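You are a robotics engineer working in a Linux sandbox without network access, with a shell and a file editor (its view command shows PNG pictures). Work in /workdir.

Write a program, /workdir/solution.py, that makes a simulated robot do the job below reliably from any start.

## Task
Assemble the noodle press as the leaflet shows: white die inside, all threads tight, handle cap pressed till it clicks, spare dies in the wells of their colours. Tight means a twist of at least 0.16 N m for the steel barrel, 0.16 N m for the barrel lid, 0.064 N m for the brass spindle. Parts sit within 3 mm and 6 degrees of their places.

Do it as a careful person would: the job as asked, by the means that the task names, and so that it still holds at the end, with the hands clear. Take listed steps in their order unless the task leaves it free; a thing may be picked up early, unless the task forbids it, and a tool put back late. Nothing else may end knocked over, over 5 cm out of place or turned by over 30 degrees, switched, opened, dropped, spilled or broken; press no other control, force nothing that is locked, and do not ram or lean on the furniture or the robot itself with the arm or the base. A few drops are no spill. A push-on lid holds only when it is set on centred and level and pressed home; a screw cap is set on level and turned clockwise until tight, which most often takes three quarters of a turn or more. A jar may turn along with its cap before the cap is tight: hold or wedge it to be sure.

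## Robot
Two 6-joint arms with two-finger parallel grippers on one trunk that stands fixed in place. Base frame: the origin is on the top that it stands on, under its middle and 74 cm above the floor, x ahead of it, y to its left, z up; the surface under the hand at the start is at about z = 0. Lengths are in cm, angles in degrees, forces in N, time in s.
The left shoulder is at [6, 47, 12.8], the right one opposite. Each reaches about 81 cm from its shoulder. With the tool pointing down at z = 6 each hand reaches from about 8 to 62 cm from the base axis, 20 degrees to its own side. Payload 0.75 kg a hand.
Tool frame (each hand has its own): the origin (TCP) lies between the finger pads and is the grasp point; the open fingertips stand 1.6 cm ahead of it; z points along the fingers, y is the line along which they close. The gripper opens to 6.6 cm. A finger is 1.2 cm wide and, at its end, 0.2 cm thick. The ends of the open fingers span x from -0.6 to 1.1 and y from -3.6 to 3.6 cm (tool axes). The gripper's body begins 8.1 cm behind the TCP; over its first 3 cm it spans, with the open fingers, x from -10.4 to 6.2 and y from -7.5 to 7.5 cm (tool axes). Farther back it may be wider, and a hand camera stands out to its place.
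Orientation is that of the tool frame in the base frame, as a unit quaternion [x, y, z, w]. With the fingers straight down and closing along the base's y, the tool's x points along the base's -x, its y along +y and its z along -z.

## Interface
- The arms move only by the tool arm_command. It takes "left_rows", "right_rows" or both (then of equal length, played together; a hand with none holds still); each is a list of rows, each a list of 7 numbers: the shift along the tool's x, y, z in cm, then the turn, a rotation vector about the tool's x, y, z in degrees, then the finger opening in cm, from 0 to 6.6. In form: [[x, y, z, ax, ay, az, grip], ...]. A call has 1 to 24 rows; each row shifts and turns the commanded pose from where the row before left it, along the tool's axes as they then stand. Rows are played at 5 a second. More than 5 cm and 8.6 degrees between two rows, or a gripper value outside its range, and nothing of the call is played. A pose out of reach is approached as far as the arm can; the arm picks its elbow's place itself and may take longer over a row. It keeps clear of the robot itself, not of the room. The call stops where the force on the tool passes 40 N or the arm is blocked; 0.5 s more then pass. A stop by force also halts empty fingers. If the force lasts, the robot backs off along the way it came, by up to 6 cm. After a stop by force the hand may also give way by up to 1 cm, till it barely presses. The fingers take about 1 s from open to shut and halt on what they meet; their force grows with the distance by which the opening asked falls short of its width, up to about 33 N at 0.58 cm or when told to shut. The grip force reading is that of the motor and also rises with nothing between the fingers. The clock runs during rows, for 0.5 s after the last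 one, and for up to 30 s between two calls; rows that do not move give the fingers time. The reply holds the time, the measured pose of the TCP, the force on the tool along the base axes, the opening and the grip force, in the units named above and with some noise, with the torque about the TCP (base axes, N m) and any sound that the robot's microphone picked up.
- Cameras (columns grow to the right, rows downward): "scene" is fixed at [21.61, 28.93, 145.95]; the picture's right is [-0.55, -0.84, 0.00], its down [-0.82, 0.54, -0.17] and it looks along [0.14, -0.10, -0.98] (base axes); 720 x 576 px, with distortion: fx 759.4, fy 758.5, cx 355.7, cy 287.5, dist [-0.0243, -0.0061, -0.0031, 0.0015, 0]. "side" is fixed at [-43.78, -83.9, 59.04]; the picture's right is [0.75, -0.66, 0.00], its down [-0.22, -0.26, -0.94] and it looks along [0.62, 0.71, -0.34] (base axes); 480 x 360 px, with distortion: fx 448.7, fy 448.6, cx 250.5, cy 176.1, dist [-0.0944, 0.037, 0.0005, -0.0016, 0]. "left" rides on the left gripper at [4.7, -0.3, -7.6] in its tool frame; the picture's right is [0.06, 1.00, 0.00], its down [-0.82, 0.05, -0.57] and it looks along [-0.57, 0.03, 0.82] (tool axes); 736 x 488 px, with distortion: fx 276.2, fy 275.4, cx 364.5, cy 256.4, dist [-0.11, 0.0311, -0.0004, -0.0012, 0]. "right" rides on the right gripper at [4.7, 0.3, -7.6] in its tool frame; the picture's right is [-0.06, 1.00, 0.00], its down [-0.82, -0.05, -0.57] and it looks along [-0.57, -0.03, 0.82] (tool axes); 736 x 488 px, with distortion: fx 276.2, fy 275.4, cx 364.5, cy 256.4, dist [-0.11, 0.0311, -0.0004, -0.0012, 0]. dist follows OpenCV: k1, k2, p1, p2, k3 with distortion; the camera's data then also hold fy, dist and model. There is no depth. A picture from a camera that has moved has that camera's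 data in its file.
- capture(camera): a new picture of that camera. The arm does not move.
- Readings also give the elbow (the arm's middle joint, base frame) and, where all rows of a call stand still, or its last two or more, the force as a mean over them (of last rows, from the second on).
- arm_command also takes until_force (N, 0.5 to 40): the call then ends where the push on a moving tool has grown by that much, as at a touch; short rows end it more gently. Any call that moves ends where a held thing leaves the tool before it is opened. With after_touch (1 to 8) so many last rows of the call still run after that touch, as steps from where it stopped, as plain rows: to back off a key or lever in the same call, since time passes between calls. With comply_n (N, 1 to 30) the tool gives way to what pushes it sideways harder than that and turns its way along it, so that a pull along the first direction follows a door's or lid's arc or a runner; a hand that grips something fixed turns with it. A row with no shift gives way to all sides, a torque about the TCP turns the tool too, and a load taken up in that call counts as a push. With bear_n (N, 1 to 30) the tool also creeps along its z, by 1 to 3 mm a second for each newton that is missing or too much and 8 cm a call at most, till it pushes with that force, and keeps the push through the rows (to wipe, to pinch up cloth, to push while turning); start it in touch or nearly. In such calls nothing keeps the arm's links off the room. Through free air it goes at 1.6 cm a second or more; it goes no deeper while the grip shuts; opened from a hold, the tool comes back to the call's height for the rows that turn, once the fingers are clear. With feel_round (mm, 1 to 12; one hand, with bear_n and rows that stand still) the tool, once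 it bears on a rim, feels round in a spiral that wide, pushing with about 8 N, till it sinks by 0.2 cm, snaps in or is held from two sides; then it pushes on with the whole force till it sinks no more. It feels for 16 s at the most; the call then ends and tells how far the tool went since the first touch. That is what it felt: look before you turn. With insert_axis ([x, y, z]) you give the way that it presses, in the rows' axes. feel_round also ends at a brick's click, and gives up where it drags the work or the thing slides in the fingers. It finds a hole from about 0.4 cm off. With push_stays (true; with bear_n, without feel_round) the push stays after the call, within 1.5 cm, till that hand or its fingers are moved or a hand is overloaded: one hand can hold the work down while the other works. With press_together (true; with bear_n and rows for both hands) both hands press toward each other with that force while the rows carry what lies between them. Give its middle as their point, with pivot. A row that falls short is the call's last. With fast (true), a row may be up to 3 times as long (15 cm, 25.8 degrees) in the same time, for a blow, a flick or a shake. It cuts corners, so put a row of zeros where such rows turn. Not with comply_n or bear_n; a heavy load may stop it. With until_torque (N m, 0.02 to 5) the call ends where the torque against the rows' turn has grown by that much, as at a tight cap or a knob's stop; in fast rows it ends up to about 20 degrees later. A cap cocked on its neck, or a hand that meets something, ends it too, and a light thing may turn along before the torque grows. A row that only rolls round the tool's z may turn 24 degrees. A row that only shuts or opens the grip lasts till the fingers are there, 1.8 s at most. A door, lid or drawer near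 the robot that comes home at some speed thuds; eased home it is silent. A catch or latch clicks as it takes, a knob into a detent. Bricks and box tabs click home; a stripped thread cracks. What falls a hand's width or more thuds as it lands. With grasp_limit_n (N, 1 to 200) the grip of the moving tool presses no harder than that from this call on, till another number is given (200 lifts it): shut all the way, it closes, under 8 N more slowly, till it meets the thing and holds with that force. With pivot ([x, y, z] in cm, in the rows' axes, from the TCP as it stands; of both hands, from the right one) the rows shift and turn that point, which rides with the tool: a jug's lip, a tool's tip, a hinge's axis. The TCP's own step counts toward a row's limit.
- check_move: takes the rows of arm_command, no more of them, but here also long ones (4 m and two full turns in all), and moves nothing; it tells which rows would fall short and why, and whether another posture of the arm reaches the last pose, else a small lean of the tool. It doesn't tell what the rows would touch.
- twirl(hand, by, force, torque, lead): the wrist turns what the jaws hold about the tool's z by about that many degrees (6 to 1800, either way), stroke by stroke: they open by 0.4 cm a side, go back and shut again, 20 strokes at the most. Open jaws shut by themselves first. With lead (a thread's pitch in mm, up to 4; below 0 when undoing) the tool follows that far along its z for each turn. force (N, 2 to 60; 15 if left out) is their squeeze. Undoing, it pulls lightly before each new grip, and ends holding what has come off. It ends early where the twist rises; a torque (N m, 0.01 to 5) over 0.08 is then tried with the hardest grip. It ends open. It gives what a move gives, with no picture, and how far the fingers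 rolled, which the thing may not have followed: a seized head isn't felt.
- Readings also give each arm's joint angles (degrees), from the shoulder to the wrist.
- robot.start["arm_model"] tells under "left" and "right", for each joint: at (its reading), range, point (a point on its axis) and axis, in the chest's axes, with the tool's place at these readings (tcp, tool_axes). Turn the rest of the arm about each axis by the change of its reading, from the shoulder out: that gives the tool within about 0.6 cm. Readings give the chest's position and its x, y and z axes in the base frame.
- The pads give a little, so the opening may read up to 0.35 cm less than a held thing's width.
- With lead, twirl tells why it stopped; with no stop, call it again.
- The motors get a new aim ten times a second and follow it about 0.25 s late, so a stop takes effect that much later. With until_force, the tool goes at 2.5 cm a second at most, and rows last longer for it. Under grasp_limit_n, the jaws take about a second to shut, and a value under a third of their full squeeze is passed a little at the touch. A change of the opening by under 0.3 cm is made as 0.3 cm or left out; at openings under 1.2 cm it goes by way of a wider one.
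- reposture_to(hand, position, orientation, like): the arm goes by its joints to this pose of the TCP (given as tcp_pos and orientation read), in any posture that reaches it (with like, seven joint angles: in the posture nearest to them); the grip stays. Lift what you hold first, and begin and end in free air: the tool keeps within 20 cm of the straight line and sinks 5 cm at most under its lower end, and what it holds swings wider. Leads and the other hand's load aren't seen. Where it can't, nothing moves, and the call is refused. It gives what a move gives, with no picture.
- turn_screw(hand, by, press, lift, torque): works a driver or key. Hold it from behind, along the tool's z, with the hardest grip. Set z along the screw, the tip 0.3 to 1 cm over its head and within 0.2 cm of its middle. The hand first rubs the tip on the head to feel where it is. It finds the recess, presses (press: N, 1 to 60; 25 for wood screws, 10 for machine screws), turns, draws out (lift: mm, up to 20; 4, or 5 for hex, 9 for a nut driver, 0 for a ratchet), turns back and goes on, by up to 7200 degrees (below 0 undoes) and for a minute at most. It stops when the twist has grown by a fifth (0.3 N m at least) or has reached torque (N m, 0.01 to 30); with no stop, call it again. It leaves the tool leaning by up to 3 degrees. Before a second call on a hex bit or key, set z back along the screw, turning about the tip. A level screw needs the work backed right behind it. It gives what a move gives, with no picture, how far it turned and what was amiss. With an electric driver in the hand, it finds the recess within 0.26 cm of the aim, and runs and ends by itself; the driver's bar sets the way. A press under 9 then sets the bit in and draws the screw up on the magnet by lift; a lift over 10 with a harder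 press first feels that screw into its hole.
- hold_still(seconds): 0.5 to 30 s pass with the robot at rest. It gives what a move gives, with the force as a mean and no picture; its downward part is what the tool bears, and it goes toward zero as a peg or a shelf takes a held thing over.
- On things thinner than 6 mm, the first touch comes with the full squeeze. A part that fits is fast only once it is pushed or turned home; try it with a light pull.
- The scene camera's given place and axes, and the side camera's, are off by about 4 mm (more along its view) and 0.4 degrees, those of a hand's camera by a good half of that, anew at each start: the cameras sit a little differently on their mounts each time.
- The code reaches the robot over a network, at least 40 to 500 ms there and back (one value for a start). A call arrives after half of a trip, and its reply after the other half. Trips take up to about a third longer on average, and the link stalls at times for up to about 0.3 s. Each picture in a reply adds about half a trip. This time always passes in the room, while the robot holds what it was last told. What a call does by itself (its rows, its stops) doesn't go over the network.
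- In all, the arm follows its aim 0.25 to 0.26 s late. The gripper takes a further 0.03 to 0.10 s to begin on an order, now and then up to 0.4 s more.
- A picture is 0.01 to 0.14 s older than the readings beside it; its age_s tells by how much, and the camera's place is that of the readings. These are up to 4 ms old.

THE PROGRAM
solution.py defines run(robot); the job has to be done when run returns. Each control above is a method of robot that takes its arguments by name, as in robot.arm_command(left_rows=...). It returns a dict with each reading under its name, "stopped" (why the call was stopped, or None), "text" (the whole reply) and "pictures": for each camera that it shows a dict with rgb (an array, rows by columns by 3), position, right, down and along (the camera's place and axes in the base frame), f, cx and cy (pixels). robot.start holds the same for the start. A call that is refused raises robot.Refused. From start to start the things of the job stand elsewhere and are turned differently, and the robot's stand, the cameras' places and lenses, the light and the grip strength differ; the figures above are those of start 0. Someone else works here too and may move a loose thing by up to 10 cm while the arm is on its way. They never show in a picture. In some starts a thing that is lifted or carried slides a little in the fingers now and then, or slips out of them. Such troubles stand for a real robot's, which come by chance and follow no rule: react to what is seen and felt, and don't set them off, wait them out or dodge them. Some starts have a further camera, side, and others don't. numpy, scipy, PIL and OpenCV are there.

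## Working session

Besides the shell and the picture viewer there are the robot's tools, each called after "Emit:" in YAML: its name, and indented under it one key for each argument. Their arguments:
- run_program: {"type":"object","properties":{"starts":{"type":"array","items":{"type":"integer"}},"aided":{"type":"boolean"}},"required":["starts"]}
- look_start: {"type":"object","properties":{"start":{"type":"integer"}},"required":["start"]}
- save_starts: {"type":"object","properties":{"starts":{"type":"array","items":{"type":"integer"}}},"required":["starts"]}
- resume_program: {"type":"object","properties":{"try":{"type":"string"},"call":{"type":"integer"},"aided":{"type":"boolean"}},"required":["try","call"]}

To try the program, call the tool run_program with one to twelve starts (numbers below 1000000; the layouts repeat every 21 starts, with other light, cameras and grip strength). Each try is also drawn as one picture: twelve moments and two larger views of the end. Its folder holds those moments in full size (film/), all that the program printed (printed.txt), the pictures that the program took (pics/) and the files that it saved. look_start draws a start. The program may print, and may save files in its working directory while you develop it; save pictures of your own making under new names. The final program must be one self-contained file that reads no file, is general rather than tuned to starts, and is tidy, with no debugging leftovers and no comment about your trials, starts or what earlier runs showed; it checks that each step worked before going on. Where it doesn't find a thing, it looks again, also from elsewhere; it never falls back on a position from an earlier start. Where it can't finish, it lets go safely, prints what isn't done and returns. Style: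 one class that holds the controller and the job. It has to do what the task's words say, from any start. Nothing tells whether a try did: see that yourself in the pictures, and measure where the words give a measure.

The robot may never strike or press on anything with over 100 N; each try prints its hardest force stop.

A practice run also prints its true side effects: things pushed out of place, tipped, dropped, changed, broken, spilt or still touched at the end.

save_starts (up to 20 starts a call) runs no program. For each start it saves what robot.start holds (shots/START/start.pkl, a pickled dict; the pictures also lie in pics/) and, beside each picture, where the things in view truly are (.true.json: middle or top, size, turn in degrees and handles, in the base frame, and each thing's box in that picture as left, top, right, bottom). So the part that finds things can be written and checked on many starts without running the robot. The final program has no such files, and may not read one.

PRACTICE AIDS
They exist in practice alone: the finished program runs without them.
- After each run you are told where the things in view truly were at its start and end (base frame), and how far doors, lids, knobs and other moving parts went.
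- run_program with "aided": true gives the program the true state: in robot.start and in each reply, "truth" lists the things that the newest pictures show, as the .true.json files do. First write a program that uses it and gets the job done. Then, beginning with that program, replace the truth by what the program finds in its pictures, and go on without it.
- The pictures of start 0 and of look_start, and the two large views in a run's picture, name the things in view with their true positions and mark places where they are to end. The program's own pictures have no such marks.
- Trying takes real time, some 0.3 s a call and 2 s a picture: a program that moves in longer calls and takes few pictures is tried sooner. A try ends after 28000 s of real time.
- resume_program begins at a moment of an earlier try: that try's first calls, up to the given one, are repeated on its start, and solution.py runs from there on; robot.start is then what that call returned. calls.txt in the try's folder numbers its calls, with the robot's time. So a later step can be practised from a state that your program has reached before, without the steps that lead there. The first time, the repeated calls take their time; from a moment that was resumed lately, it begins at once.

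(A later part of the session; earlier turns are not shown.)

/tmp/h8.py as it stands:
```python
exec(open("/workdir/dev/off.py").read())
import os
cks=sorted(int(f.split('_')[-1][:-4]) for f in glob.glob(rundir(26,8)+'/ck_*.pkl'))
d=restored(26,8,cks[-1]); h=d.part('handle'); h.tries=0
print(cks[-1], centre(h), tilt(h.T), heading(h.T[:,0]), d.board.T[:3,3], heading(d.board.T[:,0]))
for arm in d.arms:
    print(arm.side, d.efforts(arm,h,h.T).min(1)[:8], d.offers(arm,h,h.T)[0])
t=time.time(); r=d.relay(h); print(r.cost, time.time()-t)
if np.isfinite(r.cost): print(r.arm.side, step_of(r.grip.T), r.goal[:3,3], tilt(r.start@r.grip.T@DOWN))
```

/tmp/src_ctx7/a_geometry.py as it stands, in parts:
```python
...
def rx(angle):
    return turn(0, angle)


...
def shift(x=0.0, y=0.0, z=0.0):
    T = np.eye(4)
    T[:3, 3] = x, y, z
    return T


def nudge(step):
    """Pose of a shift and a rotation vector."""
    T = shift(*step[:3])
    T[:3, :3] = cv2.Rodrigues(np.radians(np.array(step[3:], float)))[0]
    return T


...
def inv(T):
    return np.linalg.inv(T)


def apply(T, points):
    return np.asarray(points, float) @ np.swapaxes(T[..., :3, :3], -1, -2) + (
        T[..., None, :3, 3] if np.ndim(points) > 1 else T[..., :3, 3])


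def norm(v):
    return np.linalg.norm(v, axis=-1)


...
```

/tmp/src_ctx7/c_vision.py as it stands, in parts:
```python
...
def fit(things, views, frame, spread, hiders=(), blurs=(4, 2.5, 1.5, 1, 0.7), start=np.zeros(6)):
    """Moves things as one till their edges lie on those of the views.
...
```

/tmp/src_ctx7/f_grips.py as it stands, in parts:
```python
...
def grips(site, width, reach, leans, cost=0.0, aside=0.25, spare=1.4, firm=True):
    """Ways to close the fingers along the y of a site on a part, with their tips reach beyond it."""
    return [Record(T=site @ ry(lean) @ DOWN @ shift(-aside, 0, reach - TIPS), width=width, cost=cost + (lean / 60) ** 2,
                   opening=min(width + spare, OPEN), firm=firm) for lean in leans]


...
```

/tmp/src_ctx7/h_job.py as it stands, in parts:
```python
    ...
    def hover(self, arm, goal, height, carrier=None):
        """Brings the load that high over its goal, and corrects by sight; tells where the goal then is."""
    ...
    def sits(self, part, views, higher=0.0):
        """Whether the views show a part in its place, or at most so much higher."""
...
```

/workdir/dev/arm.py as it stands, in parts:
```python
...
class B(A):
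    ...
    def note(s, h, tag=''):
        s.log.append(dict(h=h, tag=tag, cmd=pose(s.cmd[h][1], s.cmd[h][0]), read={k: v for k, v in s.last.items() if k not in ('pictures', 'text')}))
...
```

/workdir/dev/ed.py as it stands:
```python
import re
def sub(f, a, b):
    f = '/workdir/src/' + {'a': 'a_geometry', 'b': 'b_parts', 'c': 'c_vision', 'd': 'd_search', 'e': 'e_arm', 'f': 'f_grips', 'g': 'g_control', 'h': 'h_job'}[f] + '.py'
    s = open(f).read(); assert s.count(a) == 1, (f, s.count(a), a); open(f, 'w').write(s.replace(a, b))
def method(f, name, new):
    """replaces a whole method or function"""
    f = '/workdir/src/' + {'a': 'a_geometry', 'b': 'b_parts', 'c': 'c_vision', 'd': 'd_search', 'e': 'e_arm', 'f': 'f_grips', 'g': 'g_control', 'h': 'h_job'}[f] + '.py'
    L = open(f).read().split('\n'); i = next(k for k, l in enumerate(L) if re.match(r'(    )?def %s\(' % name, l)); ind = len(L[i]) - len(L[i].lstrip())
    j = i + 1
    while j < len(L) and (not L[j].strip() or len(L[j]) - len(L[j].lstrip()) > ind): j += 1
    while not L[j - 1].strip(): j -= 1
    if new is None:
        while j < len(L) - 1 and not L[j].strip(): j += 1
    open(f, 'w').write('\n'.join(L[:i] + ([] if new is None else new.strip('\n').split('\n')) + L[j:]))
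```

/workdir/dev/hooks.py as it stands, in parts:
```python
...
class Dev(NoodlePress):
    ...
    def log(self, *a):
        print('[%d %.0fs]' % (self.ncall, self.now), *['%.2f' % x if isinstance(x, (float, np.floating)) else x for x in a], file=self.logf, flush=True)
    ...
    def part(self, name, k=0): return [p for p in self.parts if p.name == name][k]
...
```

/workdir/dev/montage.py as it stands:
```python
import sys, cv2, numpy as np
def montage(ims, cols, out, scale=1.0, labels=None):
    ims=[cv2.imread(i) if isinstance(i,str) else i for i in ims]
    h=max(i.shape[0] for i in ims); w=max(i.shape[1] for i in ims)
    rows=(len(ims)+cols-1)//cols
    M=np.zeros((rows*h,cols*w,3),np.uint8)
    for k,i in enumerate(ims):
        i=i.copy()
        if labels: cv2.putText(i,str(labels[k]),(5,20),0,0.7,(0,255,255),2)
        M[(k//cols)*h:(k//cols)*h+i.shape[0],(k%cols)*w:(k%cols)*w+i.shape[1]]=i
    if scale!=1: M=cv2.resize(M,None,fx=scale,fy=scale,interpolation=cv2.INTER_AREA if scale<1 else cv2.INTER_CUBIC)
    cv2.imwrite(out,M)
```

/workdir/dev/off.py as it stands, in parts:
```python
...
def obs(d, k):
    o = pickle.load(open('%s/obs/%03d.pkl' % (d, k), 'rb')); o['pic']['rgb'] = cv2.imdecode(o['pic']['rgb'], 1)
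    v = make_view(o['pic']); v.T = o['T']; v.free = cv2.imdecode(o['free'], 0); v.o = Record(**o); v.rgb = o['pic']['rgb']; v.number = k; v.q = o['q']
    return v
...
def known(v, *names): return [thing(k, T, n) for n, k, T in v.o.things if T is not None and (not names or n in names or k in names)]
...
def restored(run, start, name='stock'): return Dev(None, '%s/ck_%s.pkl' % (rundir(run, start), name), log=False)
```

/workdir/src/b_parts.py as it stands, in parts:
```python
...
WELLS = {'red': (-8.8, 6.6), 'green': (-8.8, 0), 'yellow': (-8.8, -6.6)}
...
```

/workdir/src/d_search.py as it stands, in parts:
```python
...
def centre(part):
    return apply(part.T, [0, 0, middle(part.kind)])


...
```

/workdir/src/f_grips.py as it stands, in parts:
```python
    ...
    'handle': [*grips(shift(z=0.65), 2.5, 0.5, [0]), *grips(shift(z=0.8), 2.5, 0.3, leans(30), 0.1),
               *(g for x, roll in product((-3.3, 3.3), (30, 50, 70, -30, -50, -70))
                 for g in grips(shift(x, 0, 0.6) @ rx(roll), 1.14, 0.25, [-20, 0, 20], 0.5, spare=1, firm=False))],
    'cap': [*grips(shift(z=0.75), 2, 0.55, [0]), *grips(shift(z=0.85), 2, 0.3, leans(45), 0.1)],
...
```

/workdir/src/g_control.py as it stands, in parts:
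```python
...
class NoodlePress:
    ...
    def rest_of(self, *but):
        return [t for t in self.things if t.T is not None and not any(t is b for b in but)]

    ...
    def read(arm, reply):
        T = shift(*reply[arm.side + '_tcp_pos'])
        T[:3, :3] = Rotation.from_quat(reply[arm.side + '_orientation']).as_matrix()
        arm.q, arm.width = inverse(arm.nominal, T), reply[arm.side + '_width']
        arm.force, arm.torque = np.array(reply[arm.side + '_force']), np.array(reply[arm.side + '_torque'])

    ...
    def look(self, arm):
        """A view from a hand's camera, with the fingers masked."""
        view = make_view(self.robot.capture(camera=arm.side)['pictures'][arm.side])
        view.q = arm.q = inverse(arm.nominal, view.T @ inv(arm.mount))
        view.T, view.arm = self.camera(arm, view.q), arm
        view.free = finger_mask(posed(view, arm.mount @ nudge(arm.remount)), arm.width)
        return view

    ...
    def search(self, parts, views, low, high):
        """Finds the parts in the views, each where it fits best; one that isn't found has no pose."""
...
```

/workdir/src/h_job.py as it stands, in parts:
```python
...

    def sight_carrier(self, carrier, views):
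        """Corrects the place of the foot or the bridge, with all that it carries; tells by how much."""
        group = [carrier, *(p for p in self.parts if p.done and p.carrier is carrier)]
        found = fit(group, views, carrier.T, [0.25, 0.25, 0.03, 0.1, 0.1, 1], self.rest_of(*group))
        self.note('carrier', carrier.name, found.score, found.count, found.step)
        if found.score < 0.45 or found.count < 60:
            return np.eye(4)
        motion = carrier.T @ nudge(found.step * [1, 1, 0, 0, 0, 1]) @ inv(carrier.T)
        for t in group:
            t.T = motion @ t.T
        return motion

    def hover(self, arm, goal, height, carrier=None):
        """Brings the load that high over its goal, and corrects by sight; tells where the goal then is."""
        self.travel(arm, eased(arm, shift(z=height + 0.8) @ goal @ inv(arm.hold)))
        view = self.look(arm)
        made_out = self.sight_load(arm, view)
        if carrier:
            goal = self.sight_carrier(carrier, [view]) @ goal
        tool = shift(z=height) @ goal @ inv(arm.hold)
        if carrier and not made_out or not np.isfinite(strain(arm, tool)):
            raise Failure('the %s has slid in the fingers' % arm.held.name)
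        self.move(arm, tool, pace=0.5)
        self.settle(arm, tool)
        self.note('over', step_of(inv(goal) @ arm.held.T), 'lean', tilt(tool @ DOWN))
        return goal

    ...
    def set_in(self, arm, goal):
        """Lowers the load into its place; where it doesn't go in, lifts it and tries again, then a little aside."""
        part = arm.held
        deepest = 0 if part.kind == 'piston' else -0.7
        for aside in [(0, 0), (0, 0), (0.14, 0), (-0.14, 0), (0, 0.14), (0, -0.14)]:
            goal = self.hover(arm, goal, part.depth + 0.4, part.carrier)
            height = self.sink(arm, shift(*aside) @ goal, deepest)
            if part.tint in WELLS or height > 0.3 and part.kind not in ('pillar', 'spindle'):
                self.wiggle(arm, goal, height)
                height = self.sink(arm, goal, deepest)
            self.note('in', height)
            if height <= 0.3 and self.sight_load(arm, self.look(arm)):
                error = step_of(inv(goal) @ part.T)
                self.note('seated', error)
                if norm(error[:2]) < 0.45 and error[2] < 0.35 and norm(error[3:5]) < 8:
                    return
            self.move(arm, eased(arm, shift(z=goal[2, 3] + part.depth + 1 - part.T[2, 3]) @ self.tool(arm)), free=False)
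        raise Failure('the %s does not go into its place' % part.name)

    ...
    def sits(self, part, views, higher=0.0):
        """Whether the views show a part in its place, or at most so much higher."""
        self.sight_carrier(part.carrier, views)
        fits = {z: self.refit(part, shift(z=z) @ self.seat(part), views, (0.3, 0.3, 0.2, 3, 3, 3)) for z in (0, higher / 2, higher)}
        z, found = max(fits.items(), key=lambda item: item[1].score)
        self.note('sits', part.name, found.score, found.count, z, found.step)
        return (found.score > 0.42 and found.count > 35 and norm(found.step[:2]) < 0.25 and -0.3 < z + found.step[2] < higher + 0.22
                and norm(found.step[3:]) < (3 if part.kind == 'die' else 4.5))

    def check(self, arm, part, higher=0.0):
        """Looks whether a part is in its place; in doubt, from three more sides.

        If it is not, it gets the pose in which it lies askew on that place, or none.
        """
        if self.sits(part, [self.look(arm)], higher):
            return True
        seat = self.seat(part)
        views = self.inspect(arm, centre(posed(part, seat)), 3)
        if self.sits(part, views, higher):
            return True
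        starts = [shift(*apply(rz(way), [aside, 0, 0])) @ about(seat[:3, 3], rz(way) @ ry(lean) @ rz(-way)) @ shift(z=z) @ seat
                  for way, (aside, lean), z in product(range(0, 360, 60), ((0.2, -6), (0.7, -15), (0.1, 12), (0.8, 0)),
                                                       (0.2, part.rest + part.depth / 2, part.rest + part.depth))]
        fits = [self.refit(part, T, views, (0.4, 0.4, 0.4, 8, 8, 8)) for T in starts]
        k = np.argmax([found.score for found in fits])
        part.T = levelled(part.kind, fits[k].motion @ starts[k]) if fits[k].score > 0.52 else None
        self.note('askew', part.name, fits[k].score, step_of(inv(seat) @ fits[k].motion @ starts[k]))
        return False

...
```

```bash
cd /workdir/dev && cat > /tmp/e2.py <<'EOF'
from ed import *
sub('f', '''               *(g for x, roll in product((-3.3, 3.3), (30, 50, 70, -30, -50, -70))
                 for g in grips(shift(x, 0, 0.6) @ rx(roll), 1.14, 0.25, [-20, 0, 20], 0.5, spare=1, firm=False))],''',
'''               *(g for x, roll in product((-3.3, 3.3), (0, 15, 30, 50, 70, -15, -30, -50, -70))
                 for g in grips(shift(x, 0, 0.6) @ rx(roll), 1.14, 0.22, [-20, 0, 20], 0.5, spare=0.9, firm=False))],''')
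EOF
PYTHONPATH=. python3 /tmp/e2.py; python3 /tmp/h8.py; cat t_rim.py
```

```text
781 [ 45.21 -30.28   0.56] 0.22568148708948413 174.6081967259052 [33.99  8.48 -0.  ] -0.08900311591222462
left [inf inf inf inf inf inf inf inf] [inf inf inf inf inf inf inf inf inf inf inf inf inf inf inf inf inf inf inf inf inf inf inf inf inf inf inf inf inf inf inf inf inf inf inf inf inf inf inf inf inf inf inf inf inf inf inf inf inf
 inf inf inf inf inf inf inf inf inf inf inf]
right [0.   0.95 0.14 0.05 0.14 0.43 0.47 0.25] [ inf  inf  inf  inf  inf  inf 2.38 1.77  inf  inf  inf  inf  inf  inf  inf  inf  inf  inf  inf  inf  inf  inf  inf  inf  inf  inf  inf  inf  inf  inf  inf  inf  inf 0.95 0.74  inf  inf  inf  inf
  inf  inf  inf  inf  inf  inf  inf  inf  inf  inf  inf  inf  inf  inf  inf  inf  inf  inf  inf  inf  inf]
1.494518433996436 0.7728662490844727
right [  3.55   0.     1.98   0.   180.     0.  ] [ 23.  -12.    1.2] 0.22568148708948413
exec(open("/workdir/dev/off.py").read())
import re
for D in sorted(glob.glob('/workdir/runs/02[56]_start*')):
    L=open(D+'/log.txt').read().split('\n'); state=None
    for k,l in enumerate(L):
        if ' seated ' in l: seated=np.array(re.search(r'seated \[(.*)\]',l)[1].split(),float); state=1
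        m=re.search(r'sits (red|green|yellow) die (.*)',l)
        if m and state:
            state=None; n=int(L[k-2].split()[-1]); v=obs(D,n); K=known(v); foot=K[0]; others=[t for t in K[2:] if t.tint!=m[1]+' die']
            f=fit([foot],[v],foot.T,[0.25,0.25,0.2,0.3,0.3,1],K[2:]); seat=f.motion@foot.T@shift(*WELLS[m[1]],1.44); H=[posed(foot,f.motion@foot.T),*others]
            def F(T,sp): return fit([thing('die',T)],[v],T@shift(z=0.8),sp,H,(2.5,1.5,1,0.7))
            a=F(seat,(0.1,0.1,0.01,0.1,0.1,1)); 
            b=max((F(seat@rz(w)@shift(0.25,0,0.21)@ry(-5.6),(0.1,0.1,0.01,0.1,0.1,1)) for w in range(0,360,45)),key=lambda r:r.score)
            c=F(seat,(0.3,0.3,0.3,6,6,1))
            bad=any('askew' in x for x in L[k:k+8]) 
            print(D[-10:],m[1][0],'X' if bad else ' ','in-hand %.2f %.2f %.1f'%(norm(seated[:2]),seated[2],norm(seated[3:5])),'| flat %.2f %.2f'%(a.score,norm(a.step[:2])),'rim %.2f'%b.score,'| free %.2f %.2f z %.2f t %.1f'%(c.score,norm(c.step[:2]),c.step[2],norm(c.step[3:5])))
```

```bash
cd /workdir/dev && cat > t_car.py <<'EOF'
exec(open("/workdir/dev/off.py").read())
import re
R={}
for D in sorted(glob.glob('/workdir/runs/026_start*')):
    L=open(D+'/log.txt').read().split('\n'); cur=None
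    for k,l in enumerate(L):
        m=re.search(r'MOUNT (.*)',l)
        if m: cur=m[1]
        if ' carrier ' in l and ' load ' in L[k-1]:
            n=int(L[k-2].split()[-1]); v=obs(D,n); K=known(v); name=l.split(' carrier ')[1].split()[0]
            held=[t for t in K if t.kind==v.o.held.split()[-1]]; held=min(held,key=lambda t:norm((t.T-v.o.tool)[:3,3]))
            car=next(t for t in K if t.kind==name)
            def on(t):
                p=apply(inv(K[0].T),centre(t)) if t.kind not in('foot','board') else np.ones(3)*99
                if t is held or t.kind=='holder': return False
                if name=='foot': return -11.8<p[0]<6 and abs(p[1])<10 and p[2]<8.5
                return norm(p[:2])<1 and p[2]>8.5
            group=[car]+[t for t in K if t is not car and on(t)]; H=[t for t in K if not any(t is g for g in group)]
            a=fit(group,[v],car.T,[0.25,0.25,0.03,0.1,0.1,1],H); b=fit(group,[v],car.T,[0.25,0.25,0.2,0.3,0.3,1],H)
            g=held.T[:3,3]-[0,0,1.3]; d=apply(b.motion,g)-apply(a.motion,g); sd=np.sqrt(np.diag(inv(b.information)))
            R.setdefault(cur.split()[-1]+' '+name,[]).append([*d,norm(d[:2]),sd[2],b.score-a.score,norm(b.step[3:5]),b.count])
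for k,v in R.items():
    v=np.array(v); print('%-15s %2d'%(k,len(v)),'mean',v.mean(0),'sd',v.std(0)[:3],'max',np.abs(v).max(0)[2:4])
EOF
python3 t_car.py
```

```text
bowl foot       10 mean [ -0.     0.     0.01   0.     0.03   0.     0.16 274.4 ] sd [0.   0.   0.01] max [0.04 0.01]
pillar foot     20 mean [ -0.    -0.01   0.02   0.02   0.02   0.02   0.51 402.35] sd [0.02 0.02 0.02] max [0.08 0.05]
bridge foot     10 mean [  0.03   0.04  -0.03   0.08   0.02   0.02   0.69 499.3 ] sd [0.05 0.07 0.05] max [0.09 0.18]
die bridge       9 mean [  0.     0.     0.01   0.     0.03   0.     0.17 302.89] sd [0.   0.   0.01] max [0.04 0.01]
barrel bridge    9 mean [ -0.     0.    -0.     0.01   0.04   0.     0.1  241.33] sd [0.   0.01 0.04] max [0.1  0.02]
piston bridge    9 mean [  0.     0.01   0.06   0.01   0.05   0.     0.18 311.67] sd [0.01 0.01 0.04] max [0.12 0.02]
lid bridge       9 mean [  0.01   0.01   0.     0.01   0.06   0.     0.15 240.44] sd [0.01 0.01 0.03] max [0.06 0.02]
spindle bridge   9 mean [ -0.     0.     0.     0.01   0.08   0.01   0.09 175.33] sd [0.   0.   0.03] max [0.05 0.01]
handle bridge    8 mean [ -0.01   0.01   0.01   0.01   0.05  -0.     0.13 247.88] sd [0.01 0.01 0.02] max [0.04 0.02]
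cap bridge       8 mean [ -0.     0.01   0.05   0.01   0.04   0.01   0.27 363.25] sd [0.01 0.   0.05] max [0.17 0.01]
die foot        28 mean [ -0.     0.01   0.02   0.02   0.01   0.02   0.6  473.  ] sd [0.03 0.02 0.04] max [0.1 0.1]
```

```bash
cd /workdir/dev && cat > /tmp/e3.py <<'EOF'
from ed import *
method('h', 'sight_carrier', '''
    def sight_carrier(self, part, views):
        """Corrects the place of the foot or bridge under a part, with all that it carries; tells by how much.

        It can only slide and turn, so what is off in height and tilt is corrected in the views.
        """
        group, seat = [part.carrier, *(p for p in self.parts if p.done and p.carrier is part.carrier)], self.seat(part)
        found = fit(group, views, seat, [0.25, 0.25, 0.15, 0.3, 0.3, 1], self.rest_of(*group))
        self.note('carrier', part.carrier.name, found.score, found.count, found.step)
        if found.score < 0.45 or found.count < 60:
            return np.eye(4)
        motion = seat @ nudge(found.step * [1, 1, 0, 0, 0, 1]) @ inv(seat)
        for t in group:
            t.T = motion @ t.T
        for view in views:
            view.T = motion @ inv(found.motion) @ view.T
        return motion
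''')
sub('h', '''    def hover(self, arm, goal, height, carrier=None):
        """Brings the load that high over its goal, and corrects by sight; tells where the goal then is."""''',
'''    def hover(self, arm, goal, height, final=False):
        """Brings the load that high over its goal, and corrects by sight; tells where the goal then is."""''')
sub('h', '''        if carrier:
            goal = self.sight_carrier(carrier, [view]) @ goal
''', '''        if final:
            goal = self.sight_carrier(arm.held, [view]) @ goal
''')
sub('h', "if carrier and not made_out or", "if final and not made_out or")
sub('h', "goal = self.hover(arm, goal, part.depth + 0.4, part.carrier)", "goal = self.hover(arm, goal, part.depth + 0.4, final=True)")
sub('h', "self.sight_carrier(part.carrier, views)", "self.sight_carrier(part, views)")
sub('h', "(0.3, 0.3, 0.2, 3, 3, 3))", "(0.3, 0.3, 0.3, 5, 5, 3))")
EOF
PYTHONPATH=. python3 /tmp/e3.py; cat > t_sits.py <<'EOF'
"""first look after each release, judged by the present sits()"""
exec(open("/workdir/dev/off.py").read())
import re
R={}
for D in sorted(glob.glob('/workdir/runs/02[56]_start*')):
    run,s=int(D.split('/')[-1][:3]),D.split('start')[-1]
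    L=open(D+'/log.txt').read().split('\n'); ck=None
    for k,l in enumerate(L):
        if 'CHECKPOINT' in l: ck=l.split()[-1]
        m=re.search(r'\] sits ([a-z ]+) \d',l)
        if m and ' view ' in L[k-2] and ' view ' not in L[k-3]:
            d=restored(run,s,ck); out=[]; d.note=lambda *a: out.append(a)
            v=obs(D,int(L[k-2].split()[-1]))
            for t,(n,kind,T) in zip(d.things,v.o.things): t.T=T
            p=next(p for p in d.parts if not p.done)
            if p.name!=m[1]: continue
            ok=d.sits(p,[v]); a=out[-1]; bad=any('askew' in x for x in L[k:k+8])
            R.setdefault(p.name if p.tint not in WELLS else 'spare',[]).append((a[2],a[3],norm(a[5][:2]),a[5][2],norm(a[5][3:5]),bad,ok,run,int(s)))
for k,v in R.items():
    v=np.array(v); g=v[v[:,5]==0]
    print('%-9s %2d ok %2d score %.2f.. n %d.. lat ..%.2f z %.2f..%.2f tilt ..%.1f'%(k,len(g),g[:,6].sum(),g[:,0].min(),g[:,1].min(),g[:,2].max(),g[:,3].min(),g[:,3].max(),g[:,4].max()))
    for r in v[(v[:,5]==1)|(v[:,6]==0)|((k=='spare')&(v[:,3]>0.1))]: print('    ',r)
EOF
python3 t_sits.py
```

```text
bowl      18 ok 18 score 0.75.. n 226.. lat ..0.18 z -0.04..0.02 tilt ..0.6
pillar    36 ok 36 score 0.64.. n 84.. lat ..0.24 z -0.30..0.14 tilt ..3.2
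bridge    18 ok 18 score 0.64.. n 566.. lat ..0.24 z -0.01..0.07 tilt ..1.1
white die 17 ok 11 score 0.80.. n 101.. lat ..0.14 z 0.06..0.20 tilt ..8.0
     [  0.85 101.     0.03   0.09   3.07   0.     0.    25.     3.  ]
     [  0.86 106.     0.05   0.06   3.38   0.     0.    25.     6.  ]
     [  0.86 106.     0.05   0.12   3.39   0.     0.    26.    14.  ]
     [  0.86 105.     0.11   0.15   3.85   0.     0.    26.    15.  ]
     [  0.86 112.     0.14   0.2    8.     0.     0.    26.     8.  ]
     [  0.89 101.     0.07   0.15   3.95   0.     0.    26.     9.  ]
barrel    18 ok 17 score 0.71.. n 218.. lat ..0.20 z -0.13..0.35 tilt ..2.1
     [  0.71 272.     0.2    0.35   2.06   0.     0.    25.     7.  ]
piston    17 ok 17 score 0.74.. n 73.. lat ..0.16 z -0.16..0.20 tilt ..1.2
lid       20 ok 16 score 0.70.. n 260.. lat ..0.05 z -0.05..0.43 tilt ..1.1
     [  0.81 345.     0.02   0.42   0.19   0.     0.    25.     7.  ]
     [  0.78 306.     0.02   0.43   0.17   0.     0.    25.     7.  ]
     [  0.8  301.     0.02   0.42   0.13   0.     0.    25.     7.  ]
     [  0.31 333.     0.42   0.48   5.42   1.     0.    25.     7.  ]
     [  0.81 301.     0.02   0.31   0.27   0.     0.    26.     7.  ]
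spindle   19 ok 11 score 0.55.. n 113.. lat ..0.23 z -0.58..0.46 tilt ..5.3
     [  0.71 121.     0.1   -0.31   0.47   0.     0.    25.    10.  ]
     [  0.63 115.     0.11  -0.36   1.1    0.     0.    25.     2.  ]
     [  0.59 121.     0.14  -0.58   4.63   0.     0.    25.     3.  ]
     [  0.65 120.     0.17   0.45   1.21   0.     0.    25.     4.  ]
     [  0.59 151.     0.09  -0.06   0.55   1.     1.    25.     5.  ]
     [  0.68 117.     0.08  -0.3    0.65   0.     0.    25.     6.  ]
     [  0.58 127.     0.23   0.46   5.27   0.     0.    26.    11.  ]
     [  0.66 118.     0.05  -0.34   0.99   0.     0.    26.    11.  ]
     [  0.57 119.     0.07  -0.37   4.8    0.     0.    26.     8.  ]
handle    13 ok  0 score 0.31.. n 183.. lat ..0.50 z -0.15..0.15 tilt ..9.1
     [  0.76 210.     0.02   0.05   0.09   0.     0.    25.    10.  ]
     [  0.72 209.     0.04   0.06   0.27   0.     0.    25.     2.  ]
     [  0.31 212.     0.1   -0.12   8.15   0.     0.    25.     3.  ]
     [  0.39 187.     0.06   0.01   1.75   0.     0.    25.     4.  ]
     [  0.41 206.     0.05   0.15   1.83   0.     0.    25.     6.  ]
     [  0.32 201.     0.45  -0.09   5.26   0.     0.    26.    11.  ]
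     [  0.35 183.     0.09  -0.13   4.98   0.     0.    26.    12.  ]
     [  0.41 209.     0.03  -0.15   3.8    0.     0.    26.    13.  ]
     [  0.33 210.     0.5    0.15   3.98   0.     0.    26.    14.  ]
     [  0.36 219.     0.02   0.11   0.79   0.     0.    26.    15.  ]
     [  0.41 194.     0.2    0.02   8.49   0.     0.    26.     5.  ]
     [  0.37 198.     0.09  -0.08   9.06   0.     0.    26.     7.  ]
     [  0.64 206.     0.03   0.03   1.32   0.     0.    26.     9.  ]
cap       26 ok 19 score 0.63.. n 44.. lat ..0.19 z -0.11..0.30 tilt ..11.9
     [ 0.73 49.    0.09  0.27  2.05  0.    0.   25.   10.  ]
     [ 0.63 79.    0.19  0.27 11.85  0.    0.   25.    2.  ]
     [ 0.7  44.    0.06  0.3   2.53  0.    0.   25.    4.  ]
     [ 0.68 69.    0.12  0.24  6.3   0.    0.   26.   13.  ]
     [ 0.8  67.    0.04  0.27  0.9   0.    0.   26.   14.  ]
     [ 0.73 47.    0.04  0.29  2.17  0.    0.   26.   15.  ]
     [ 0.75 65.    0.02  0.29  0.56  0.    0.   26.    9.  ]
spare     40 ok 25 score 0.00.. n 0.. lat ..0.49 z -0.14..0.52 tilt ..9.8
     [  0.86 112.     0.08   0.02   3.45   0.     0.    25.    10.  ]
     [  0.87 110.     0.08   0.15   2.63   0.     1.    25.    10.  ]
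     [  0.84 104.     0.08   0.01   3.41   0.     0.    25.     2.  ]
     [  0.83 110.     0.08   0.19   3.68   0.     0.    25.     3.  ]
     [  0.88 108.     0.14   0.24   6.42   1.     0.    25.     4.  ]
     [ 0.  0.  0.  0.  0.  1.  0. 25.  4.]
     [ 0.83 99.    0.13  0.32  5.67  1.    0.   25.    4.  ]
     [ 0.82 13.    0.01 -0.    3.73  0.    0.   25.    4.  ]
     [ 0.8  13.    0.   -0.01  3.01  0.    0.   25.    4.  ]
     [  0.81 104.     0.24   0.48   7.36   0.     0.    25.     6.  ]
     [  0.87 106.     0.1   -0.06   3.64   0.     0.    26.    12.  ]
     [ 0.87 94.    0.12  0.04  3.17  0.    0.   26.   12.  ]
     [ 0.79 92.    0.05  0.24  6.08  1.    0.   26.   14.  ]
     [ 0.  0.  0.  0.  0.  1.  0. 26. 14.]
     [  0.89 109.     0.1    0.09   3.58   0.     0.    26.    14.  ]
     [  0.86 113.     0.17   0.47   4.37   0.     0.    26.    14.  ]
     [  0.86 104.     0.11   0.07   4.     0.     0.    26.    15.  ]
     [  0.87 119.     0.18   0.15   0.89   0.     1.    26.     5.  ]
     [  0.81 100.     0.13  -0.04   4.29   1.     0.    26.     5.  ]
     [ 0.  0.  0.  0.  0.  0.  0. 26.  5.]
     [ 0.85 95.    0.23  0.19  9.16  1.    0.   26.    7.  ]
     [ 0.  0.  0.  0.  0.  1.  0. 26.  7.]
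     [ 0.8  89.    0.49  0.52  9.84  0.    0.   26.    7.  ]
     [  0.86 100.     0.31   0.2    5.81   1.     0.    26.     7.  ]
     [ 0.  0.  0.  0.  0.  1.  0. 26.  7.]
     [  0.83 105.     0.04   0.08   3.87   0.     0.    26.     7.  ]
     [  0.86 110.     0.03   0.13   2.55   0.     1.    26.     9.  ]
     [ 0.86 89.    0.03 -0.14  3.32  0.    0.   26.    9.  ]
```

```bash
cd /workdir/dev && cat > t_sits3.py <<'EOF'
"""three-view checks, judged by the present sits()"""
exec(open("/workdir/dev/off.py").read())
import re
for D in sorted(glob.glob('/workdir/runs/02[56]_start*')):
    run,s=int(D.split('/')[-1][:3]),D.split('start')[-1]
    L=open(D+'/log.txt').read().split('\n'); ck=None
    for k,l in enumerate(L):
        if 'CHECKPOINT' in l: ck=l.split()[-1]
        m=re.search(r'\] sits ([a-z ]+) \d',l)
        if m and all(' view ' in L[k-j] for j in (2,3,4)):
            d=restored(run,s,ck); out=[]; d.note=lambda *a: out.append(a)
            V=[obs(D,int(L[k-j].split()[-1])) for j in (2,3,4)]
            for t,(n,kind,T) in zip(d.things,V[0].o.things): t.T=T
            p=next(p for p in d.parts if not p.done)
            if p.name!=m[1] or p.kind=='handle': continue
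            ok=d.sits(p,V); a=out[-1]; bad='askew' in L[k+1]
            print(run,s,p.name,'X' if bad else ' ',ok,'%.2f n%d lat %.2f z %.2f t %.1f'%(a[2],a[3],norm(a[5][:2]),a[5][2],norm(a[5][3:5])), '| carrier %.2f'%out[0][2],out[0][4])
EOF
python3 t_sits3.py
```

```text
25 10 red die   True 0.82 n293 lat 0.08 z -0.08 t 2.1 | carrier 0.76 [-0.06  0.01 -0.01 -0.11 -0.16  0.3 ]
25 3 spindle   True 0.60 n360 lat 0.03 z -0.10 t 0.6 | carrier 0.68 [ 0.03  0.03  0.02 -0.13  0.04  0.02]
25 4 yellow die X False 0.82 n316 lat 0.16 z 0.11 t 6.0 | carrier 0.73 [-0.02  0.01 -0.03 -0.19 -0.77 -0.18]
25 4 yellow die X False 0.79 n269 lat 0.19 z 0.08 t 4.3 | carrier 0.69 [-0.04  0.02  0.01 -0.37 -0.11  0.25]
25 4 yellow die X False 0.82 n310 lat 0.11 z 0.10 t 7.5 | carrier 0.74 [-0.    0.02 -0.03 -0.28 -0.86 -0.03]
25 5 spindle X True 0.61 n374 lat 0.01 z 0.00 t 0.3 | carrier 0.66 [ 0.05 -0.03 -0.01  0.04  0.07 -0.08]
25 7 lid   False 0.79 n867 lat 0.01 z 0.40 t 0.1 | carrier 0.73 [ 0.03 -0.03 -0.01  0.13  0.12 -0.02]
25 7 lid X False 0.14 n791 lat 0.27 z -0.28 t 10.8 | carrier 0.17 [-0.38  0.33 -0.1   0.02  0.05 -1.48]
26 12 red die   True 0.84 n309 lat 0.10 z -0.06 t 2.1 | carrier 0.75 [ 0.01  0.02 -0.03 -0.14  0.12 -0.11]
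26 14 white die   True 0.82 n291 lat 0.08 z 0.03 t 2.8 | carrier 0.76 [ 0.01  0.02  0.05  0.24  0.11 -0.05]
26 14 red die X False 0.80 n270 lat 0.20 z 0.10 t 9.2 | carrier 0.70 [-0.02 -0.   -0.05 -0.15 -0.07 -0.02]
26 14 red die X False 0.84 n311 lat 0.19 z 0.12 t 8.1 | carrier 0.79 [ 0.03  0.01 -0.04 -0.19 -0.3   0.05]
26 15 white die   True 0.80 n299 lat 0.11 z 0.04 t 2.8 | carrier 0.76 [ 0.01 -0.   -0.03  0.12  0.2  -0.01]
26 15 yellow die   True 0.83 n287 lat 0.13 z -0.02 t 2.6 | carrier 0.68 [ 0.04 -0.02 -0.09 -0.06 -0.6   0.17]
26 5 pillar   True 0.66 n278 lat 0.11 z -0.08 t 0.5 | carrier 0.63 [-0.02  0.01  0.02  0.21 -0.51  0.14]
26 5 yellow die X False 0.75 n294 lat 0.11 z -0.03 t 3.1 | carrier 0.61 [-0.02  0.   -0.04  0.08 -0.51 -0.13]
26 5 yellow die   True 0.77 n306 lat 0.11 z -0.07 t 2.4 | carrier 0.64 [-0.05  0.   -0.02 -0.02 -0.23  0.11]
26 7 red die X False 0.81 n297 lat 0.28 z 0.18 t 10.6 | carrier 0.71 [-0.03  0.03 -0.04 -0.22 -0.25  0.32]
26 7 red die X False 0.84 n312 lat 0.29 z 0.19 t 9.8 | carrier 0.75 [ 0.   -0.01 -0.04 -0.22 -0.4   0.09]
26 7 yellow die X False 0.82 n316 lat 0.34 z 0.20 t 8.2 | carrier 0.68 [-0.08  0.01 -0.03  0.1  -0.35 -0.23]
26 7 yellow die X False 0.81 n296 lat 0.33 z 0.19 t 10.5 | carrier 0.70 [-0.05  0.   -0.06  0.03 -0.38  0.22]
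```

```bash
cd /workdir/dev && cat > /tmp/e4.py <<'EOF'
from ed import *
sub('h', "if part.tint in WELLS or height > 0.3 and part.kind not in ('pillar', 'spindle'):", "if height > 0.3 and part.kind not in ('pillar', 'spindle'):")
sub('h', '''        return (found.score > 0.42 and found.count > 35 and norm(found.step[:2]) < 0.25 and -0.3 < z + found.step[2] < higher + 0.22
                and norm(found.step[3:]) < (3 if part.kind == 'die' else 4.5))
''', '''        rise, lean = z + found.step[2], norm(found.step[3:])
        if part.tint in WELLS and rise + 2.1 * np.radians(lean) > 0.18:
            return False
        return found.score > 0.42 and found.count > 35 and norm(found.step[:2]) < 0.25 and -0.3 < rise < higher + 0.22 and lean < 4.5
''')
sub('h', "        if self.sits(part, [self.look(arm)], higher):\n", "        if part.kind not in ('die', 'spindle') and self.sits(part, [self.look(arm)], higher):\n")
EOF
PYTHONPATH=. python3 /tmp/e4.py; cat lg.py mv.py; grep -n TROUBLE ../runs/026_start{5,7,9,11,12,13,14,15}/log.txt | sed 's#../runs/026_##' | cut -c1-130 | awk 'NR<=45'
```

```text
"""lg.py RUN START [from to] : compact log; without a range only the lines round troubles"""
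import sys, re, glob
L = open(glob.glob('/workdir/runs/%03d_start%s/log.txt' % (int(sys.argv[1]), sys.argv[2]))[0]).read().split('\n')
def short(l):
    l = re.sub(r'\s+', ' ', l).replace('; the commanded pose is now the measured one', ''); l = re.sub(r'^\[(\d+) \d+s\]', r'\1', l).replace('[ ', '[').replace(' ]', ']')
    return l.split(' | ')[0][:150] if 'arm_command stop' in l else l[:260 if 'STOCK' in l else 150]
L = [short(l) for l in L if 'CHECKPOINT' not in l and l.strip()]
if len(sys.argv) > 3:
    pat = sys.argv[5] if len(sys.argv) > 5 else '.'
    for l in L:
        m = re.match(r'\d+', l)
        if (not m or int(sys.argv[3]) <= int(m[0]) <= int(sys.argv[4])) and re.search(pat, l): print(l)
else:
    show, seen = set(), set()
    for k, l in enumerate(L):
        if 'TROUBLE' in l and l.split('TROUBLE')[1] not in seen: seen.add(l.split('TROUBLE')[1]); show |= set(range(k - 4, k + 1))
        if 'STOCK' in l or not l[0].isdigit(): show.add(k)
    for k in sorted(show): print(L[k])
"""mv.py RUN START from to: moves with their misses"""
exec(open("/workdir/dev/off.py").read())
e=end(rundir(int(sys.argv[1]),sys.argv[2])); A={a.side:a for a in e['arms']}
for m in e['moves']:
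    if int(sys.argv[3])<=m['call']<=int(sys.argv[4]):
        arm=A[m['side']]; T=forward(arm,m['q']+arm.offset); G=forward(arm,m['goal']+arm.offset)
        print(m['call'],m['side'][0],T[:3,3].round(1),(T-G)[:3,3],'q',m['q'].round(0),'dq',(m['q']-m['goal']).round(1),'F',m['force'].round(0))
start5/log.txt:386:[539 1159s] TROUBLE the spindle is not where it was
start5/log.txt:534:[846 1881s] TROUBLE the fingers do not get round the spindle
start5/log.txt:726:[1106 2375s] TROUBLE the yellow die does not sit in its place
start7/log.txt:65:[117 286s] TROUBLE the left arm was stopped in row 5 (left hand): the held thing left the tool; the commanded po
start7/log.txt:81:[140 330s] TROUBLE the left arm was stopped in row 12 (left hand): the held thing left the tool; the commanded p
start7/log.txt:380:[518 1071s] TROUBLE the fingers do not get round the lid
start7/log.txt:432:[575 1194s] TROUBLE the spindle is not where it was
start7/log.txt:457:[611 1282s] TROUBLE the spindle is not where it was
start7/log.txt:721:[1071 2310s] TROUBLE the red die does not sit in its place
start7/log.txt:823:[1183 2535s] TROUBLE the yellow die does not sit in its place
start9/log.txt:538:[758 1675s] TROUBLE the right arm does not reach so far
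start11/log.txt:269:[377 836s] TROUBLE the fingers do not get round the lid
start11/log.txt:369:[537 1207s] TROUBLE the fingers do not get round the spindle
start11/log.txt:527:[788 1835s] TROUBLE the red die is not where it was
start11/log.txt:670:[1033 2383s] TROUBLE the yellow die is not to be found
start11/log.txt:744:[1179 2726s] TROUBLE the yellow die is not to be found
start11/log.txt:818:[1324 3061s] TROUBLE the yellow die is not to be found
start13/log.txt:217:[304 654s] TROUBLE the piston is not where it was
start13/log.txt:233:[326 697s] TROUBLE the left arm was stopped in row 3 (left hand): the held thing left the tool; the commanded 
start14/log.txt:254:[340 709s] TROUBLE the fingers do not get round the lid
start14/log.txt:277:[382 794s] TROUBLE the lid is not where it was
start14/log.txt:518:[763 1677s] TROUBLE the red die does not sit in its place
start15/log.txt:327:[455 980s] TROUBLE the spindle is not where it was
```

```bash
cd /workdir/dev && python3 lg.py 26 5 835 852; python3 mv.py 26 5 839 848; echo; python3 lg.py 26 7 508 522; python3 mv.py 26 7 511 520; echo; python3 lg.py 26 11 368 380;  python3 mv.py 26 11 370 379; echo;  python3 lg.py 26 11 530 540; python3 mv.py 26 11 531 539; echo; python3 lg.py 26 14 330 342;  python3 mv.py 26 14 333 342
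```

```text
836 tw 101.63 101.35 z 19.45 [-0.02 0.13 0.] 2.49
837 tw 130 129.56 z 19.45 [-0.21 -0.05 0.03] 2.49
846 TROUBLE the fingers do not get round the spindle
846 RECOVER
848 view 84
848 carrier bridge 0.71 516 [0.09 -0.03 0.02 -0.04 0.04 -0.91]
848 sits spindle 0.66 123 0.45 [0.05 0.02 -0.45 -0.01 -0.77 -0.]
848 MOUNT spindle
840 l [42.8  5.6 23.7] [0.13 0.12 0.22] q [-41.  49.  23. -21.  97.  71.] dq [ 0.1 -0.9  1.2  0.2 -1.  -0.2] F [ 1. -0.  0.]
842 l [39.3  2.9 23.7] [-0.35 -0.16  0.39] q [-62.  48.  26.  27.  96. -70.] dq [-0.6 -0.4  0.2  0.5 -0.  -0.2] F [-3.  4. -2.]
843 l [40.8  3.1 21.2] [ 0.06 -0.09  0.06] q [-60.  54.  20.  26.  99. -67.] dq [ 0.   0.7 -1.5  0.1  0.7  0.2] F [ 3. -5.  2.]
844 l [40.8  3.2 21.3] [ 0.04 -0.03  0.16] q [-60.  53.  21.  26.  99. -68.] dq [-0.  -0.2  0.1  0.1 -0.3 -0.2] F [ 2. -4.  2.]
845 l [41.5  3.4 19.6] [0.02 0.05 0.36] q [-59.  52.  27.  25.  94. -69.] dq [ 0.  -0.5  0.2 -0.  -0.2 -0.1] F [ 1. -0.  0.]
846 l [41.4  3.5 19.9] [-0.08  0.08  0.63] q [-59.  52.  26.  26.  95. -69.] dq [-0.1 -0.5 -0.3  0.2  0.3 -0. ] F [ 0. -1.  1.]
847 l [40.1  3.4 23.1] [-0.08  0.15  0.44] q [-61.  49.  24.  26.  97. -69.] dq [-0.  -0.5  0.1  0.1  0.2 -0.2] F [-0.  2. -1.]

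508 tw 130 129.66 z 16.56 [0. 0.11 0.] 5.73
518 TROUBLE the fingers do not get round the lid
518 RECOVER
520 view 80
520 carrier bridge 0.74 365 [0.03 -0.03 -0. 0. -0.01 -0.36]
520 sits lid 0.81 302 0.60 [-0.01 0.01 -0.29 -0.23 -0.11 0.]
520 MOUNT lid
511 l [42.3  5.  21.5] [-0.18  0.01  0.59] q [-43.  51.  23. -16.  99.  70.] dq [-0.2 -1.   0.6  0.3 -0.4 -0.3] F [-3.  2. -2.]
512 l [40.2  3.1 21.2] [-0.14 -0.06  0.37] q [-57.  51.  22.  15. 100. -67.] dq [-0.3 -0.3 -0.1  0.5  0.1 -0.4] F [ 2. -4.  2.]
513 l [40.9  3.3 18.7] [-0.16 -0.02  0.22] q [-56.  53.  24.  14.  98. -67.] dq [-0.2 -0.6  0.7  0.1 -0.4 -0.3] F [ 3. -4.  1.]
514 l [40.9  3.4 18.9] [-0.13  0.07  0.17] q [-56.  53.  24.  14.  98. -67.] dq [-0.1 -0.8  1.2  0.  -0.6 -0.3] F [ 2. -4.  2.]
515 l [41.   3.4 19.4] [-0.07  0.05  0.5 ] q [-56.  54.  21.  14. 100. -66.] dq [-0.1 -0.3 -0.4  0.2  0.4 -0.1] F [-2.  4. -2.]
516 l [41.   3.3 18.2] [-0.06 -0.07 -0.28] q [-56.  53.  24.  14.  98. -67.] dq [-0.1 -0.1  0.7 -0.1 -0.5 -0.2] F [ 3. -4.  1.]
517 l [41.7  3.6 16.8] [0.08 0.11 0.25] q [-55.  52.  29.  13.  94. -67.] dq [ 0.2 -0.4  0.3 -0.1 -0.2 -0.1] F [ 0. -1.  0.]
518 l [41.7  3.5 17.3] [ 0.08 -0.02  0.74] q [-55.  53.  27.  14.  94. -67.] dq [ 0.1 -0.1 -1.2 -0.   0.6  0.2] F [-1.  2. -0.]
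519 l [40.8  3.2 19.6] [-0.05 -0.08 -0.54] q [-56.  51.  26.  14.  96. -67.] dq [-0.1  0.   1.   0.1 -0.7 -0.4] F [ 4. -5.  2.]

373 view 75
373 take lid left lean 0.00 0.44 260 [0.27 0.03 0.06 -0.49 -2.21 0.2]
377 TROUBLE the fingers do not get round the lid
377 RECOVER
370 r [20.1 -3.1  7.4] [-0.32 -0.33 -1.12] q [ 82.  27.  95. -35.  48.  75.] dq [0.3 1.1 0.3 0.4 0.5 0.7] F [ 0. -0. -0.]
371 r [ 28.  -41.5  19.4] [-0.28 -0.04 -0.64] q [ 13. -13. 109.   1.  87.  -0.] dq [-0.1  0.4  0.9  0.2 -0.1  0.4] F [ 1.  1. -0.]
372 l [23.5 -1.3  8.3] [ 0.13  0.01 -0.07] q [-71.  46.  55.   1.  78. -71.] dq [-0.1  0.2 -0.3  0.7  0.2 -0.1] F [-0.  0. -0.]
374 l [23.7 -1.2  5.4] [ 0.15  0.07 -0.08] q [-72.  47.  60.   3.  71. -73.] dq [-0.1  0.1  0.1  0.6 -0.  -0.3] F [ 1. -3. -0.]
375 l [23.5 -1.2  5.4] [-0.04  0.04 -0.02] q [-72.  47.  60.   3.  71. -73.] dq [-0.1 -0.1  0.2  0.1 -0.1 -0.3] F [0. 1. 0.]
376 l [23.6 -1.3  4.3] [-0.01 -0.07  0.88] q [-72.  47.  61.   3.  69. -72.] dq [-0.1 -0.8 -0.3  0.2  0.6  0.3] F [-2.  3. 10.]
377 l [23.6 -1.4  4.3] [ 0.   -0.11  0.87] q [-72.  47.  61.   3.  68. -72.] dq [-0.1 -0.9 -0.1  0.1  0.3  0.2] F [-2.  4.  7.]
378 l [23.5 -1.3  7.3] [ 0.02 -0.02  0.  ] q [-72.  45.  59.   3.  73. -73.] dq [-0.1  0.1 -0.2  0.4  0.2 -0.3] F [-1.  0. -1.]
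379 l [28.3 41.3 19.7] [ 0.02 -0.1  -0.34] q [-15. -13. 108.  -0.  83.  -1.] dq [ 0.5  0.3  0.4 -0.8 -0.5  0.5] F [ 1. -1.  0.]

530 tw 50 50.29 z 19.98 [-0.08 -0.07 -0.03] 2.46
537 TROUBLE the fingers do not get round the spindle
537 RECOVER
539 view 90
539 carrier bridge 0.72 407 [-0.01 -0. 0.03 -0.02 0.06 0.03]
539 sits spindle 0.63 126 0.45 [0.02 0.09 0.31 -0.64 0.51 0.01]
539 MOUNT spindle
531 l [42.7  9.7 20. ] [0.04 0.07 0.04] q [-33.  56.  24. -40. 108. -85.] dq [ 0.   0.  -0.2  0.1  0.2 -0.2] F [ 2. -2. -2.]
533 l [44.7 11.6 23.6] [-0.03 -0.08  0.09] q [-30.  53.  21. -41. 107. -80.] dq [-0.   0.1 -0.3 -0.3  0.1 -0.1] F [-2.  2. -3.]
534 l [41.8  9.4 24.5] [-0.07  0.04  0.08] q [ -47.   45.   25.    1.  102. -107.] dq [-0.1 -0.  -0.1  0.1  0.3 -0.1] F [-1.  2. -1.]
535 l [42.   9.2 22.1] [-0.04 -0.07  0.13] q [ -47.   48.   24.    0.  104. -107.] dq [-0.   0.1 -0.5 -0.2  0.3  0. ] F [ 4. -4.  3.]
536 l [42.   9.2 19.7] [-0.01 -0.07 -0.28] q [ -47.   49.   27.    1.  102. -107.] dq [-0.   0.4 -0.2 -0.1  0.1 -0.1] F [ 0. -1. -0.]
537 l [42.1  9.1 19.3] [ 0.02 -0.11 -0.69] q [ -47.   49.   28.    1.  101. -107.] dq [-0.   0.4  0.7 -0.  -0.6  0. ] F [ 5. -5.  1.]
538 l [42.1  9.1 22.3] [ 0.02 -0.02  0.  ] q [ -47.   50.   20.    1.  106. -107.] dq [ 0.   0.4 -0.7 -0.1  0.5 -0.1] F [-2.  2. -2.]

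332 view 66
332 carrier bridge 0.77 413 [-0. -0. 0.01 -0. 0.01 -0.01]
332 sits piston 0.86 96 0 [0.06 0.04 0.06 0.13 0.28 0.]
332 MOUNT lid
332 direct lid inf
332 relay 1.03 right [11. 9. 0.]
335 view 67
335 take lid right lean 8.96 0.79 293 [0.07 -0. -0.01 -0.15 -0.09 0.3]
340 TROUBLE the fingers do not get round the lid
340 RECOVER
333 l [28.4 41.5 19.5] [ 0.04  0.01 -0.46] q [-16. -13. 108.   4.  81.   4.] dq [ 0.4  0.4  0.6 -0.4 -0.6  0.5] F [ 1.  1. -0.]
334 r [ 52.9 -12.1   7.2] [ 0.12  0.06 -0.81] q [32. 67. 18. 11. 93.  7.] dq [-0.1  1.9 -2.2  0.3  1.   0.3] F [6. 4. 1.]
336 r [ 52.6 -11.7   4.5] [ 0.07  0.03 -0.54] q [33. 66. 25. 10. 86.  6.] dq [-0.1  0.8 -0.5  0.2 -0.   0. ] F [ 7.  4. -0.]
337 r [ 52.6 -11.7   4.9] [ 0.09  0.05 -0.11] q [33. 66. 25. 10. 87.  6.] dq [-0.1  0.7 -1.   0.2  0.5 -0. ] F [-3. -2. -1.]
338 r [ 52.6 -11.7   5.1] [0.07 0.03 0.21] q [33. 66. 25. 10. 87.  6.] dq [-0.1  0.2 -0.7  0.1  0.5  0. ] F [-4. -3. -2.]
339 r [ 52.5 -11.3   3.3] [0.04 0.1  0.3 ] q [33. 69. 22. 10. 89.  7.] dq [-0.   0.2 -1.   0.2  0.6  0.1] F [4. 2. 1.]
340 r [ 52.6 -11.3   3.6] [0.15 0.15 0.58] q [33. 69. 21. 10. 89.  7.] dq [-0.   0.2 -1.4  0.2  0.7  0.1] F [-5. -4. -2.]
341 r [ 52.7 -11.6   6.9] [-0.06  0.09  0.31] q [33. 66. 22. 11. 90.  6.] dq [ 0.   0.2 -1.   0.2  0.8  0. ] F [ 0.  0. -1.]
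342 r [ 50.6 -15.9  13.3] [0.02 0.05 0.14] q [ 34.  54.  32.   1.  94. -54.] dq [-0.   0.1 -0.5  0.1  0.3  0.1] F [2. 1. 0.]
```

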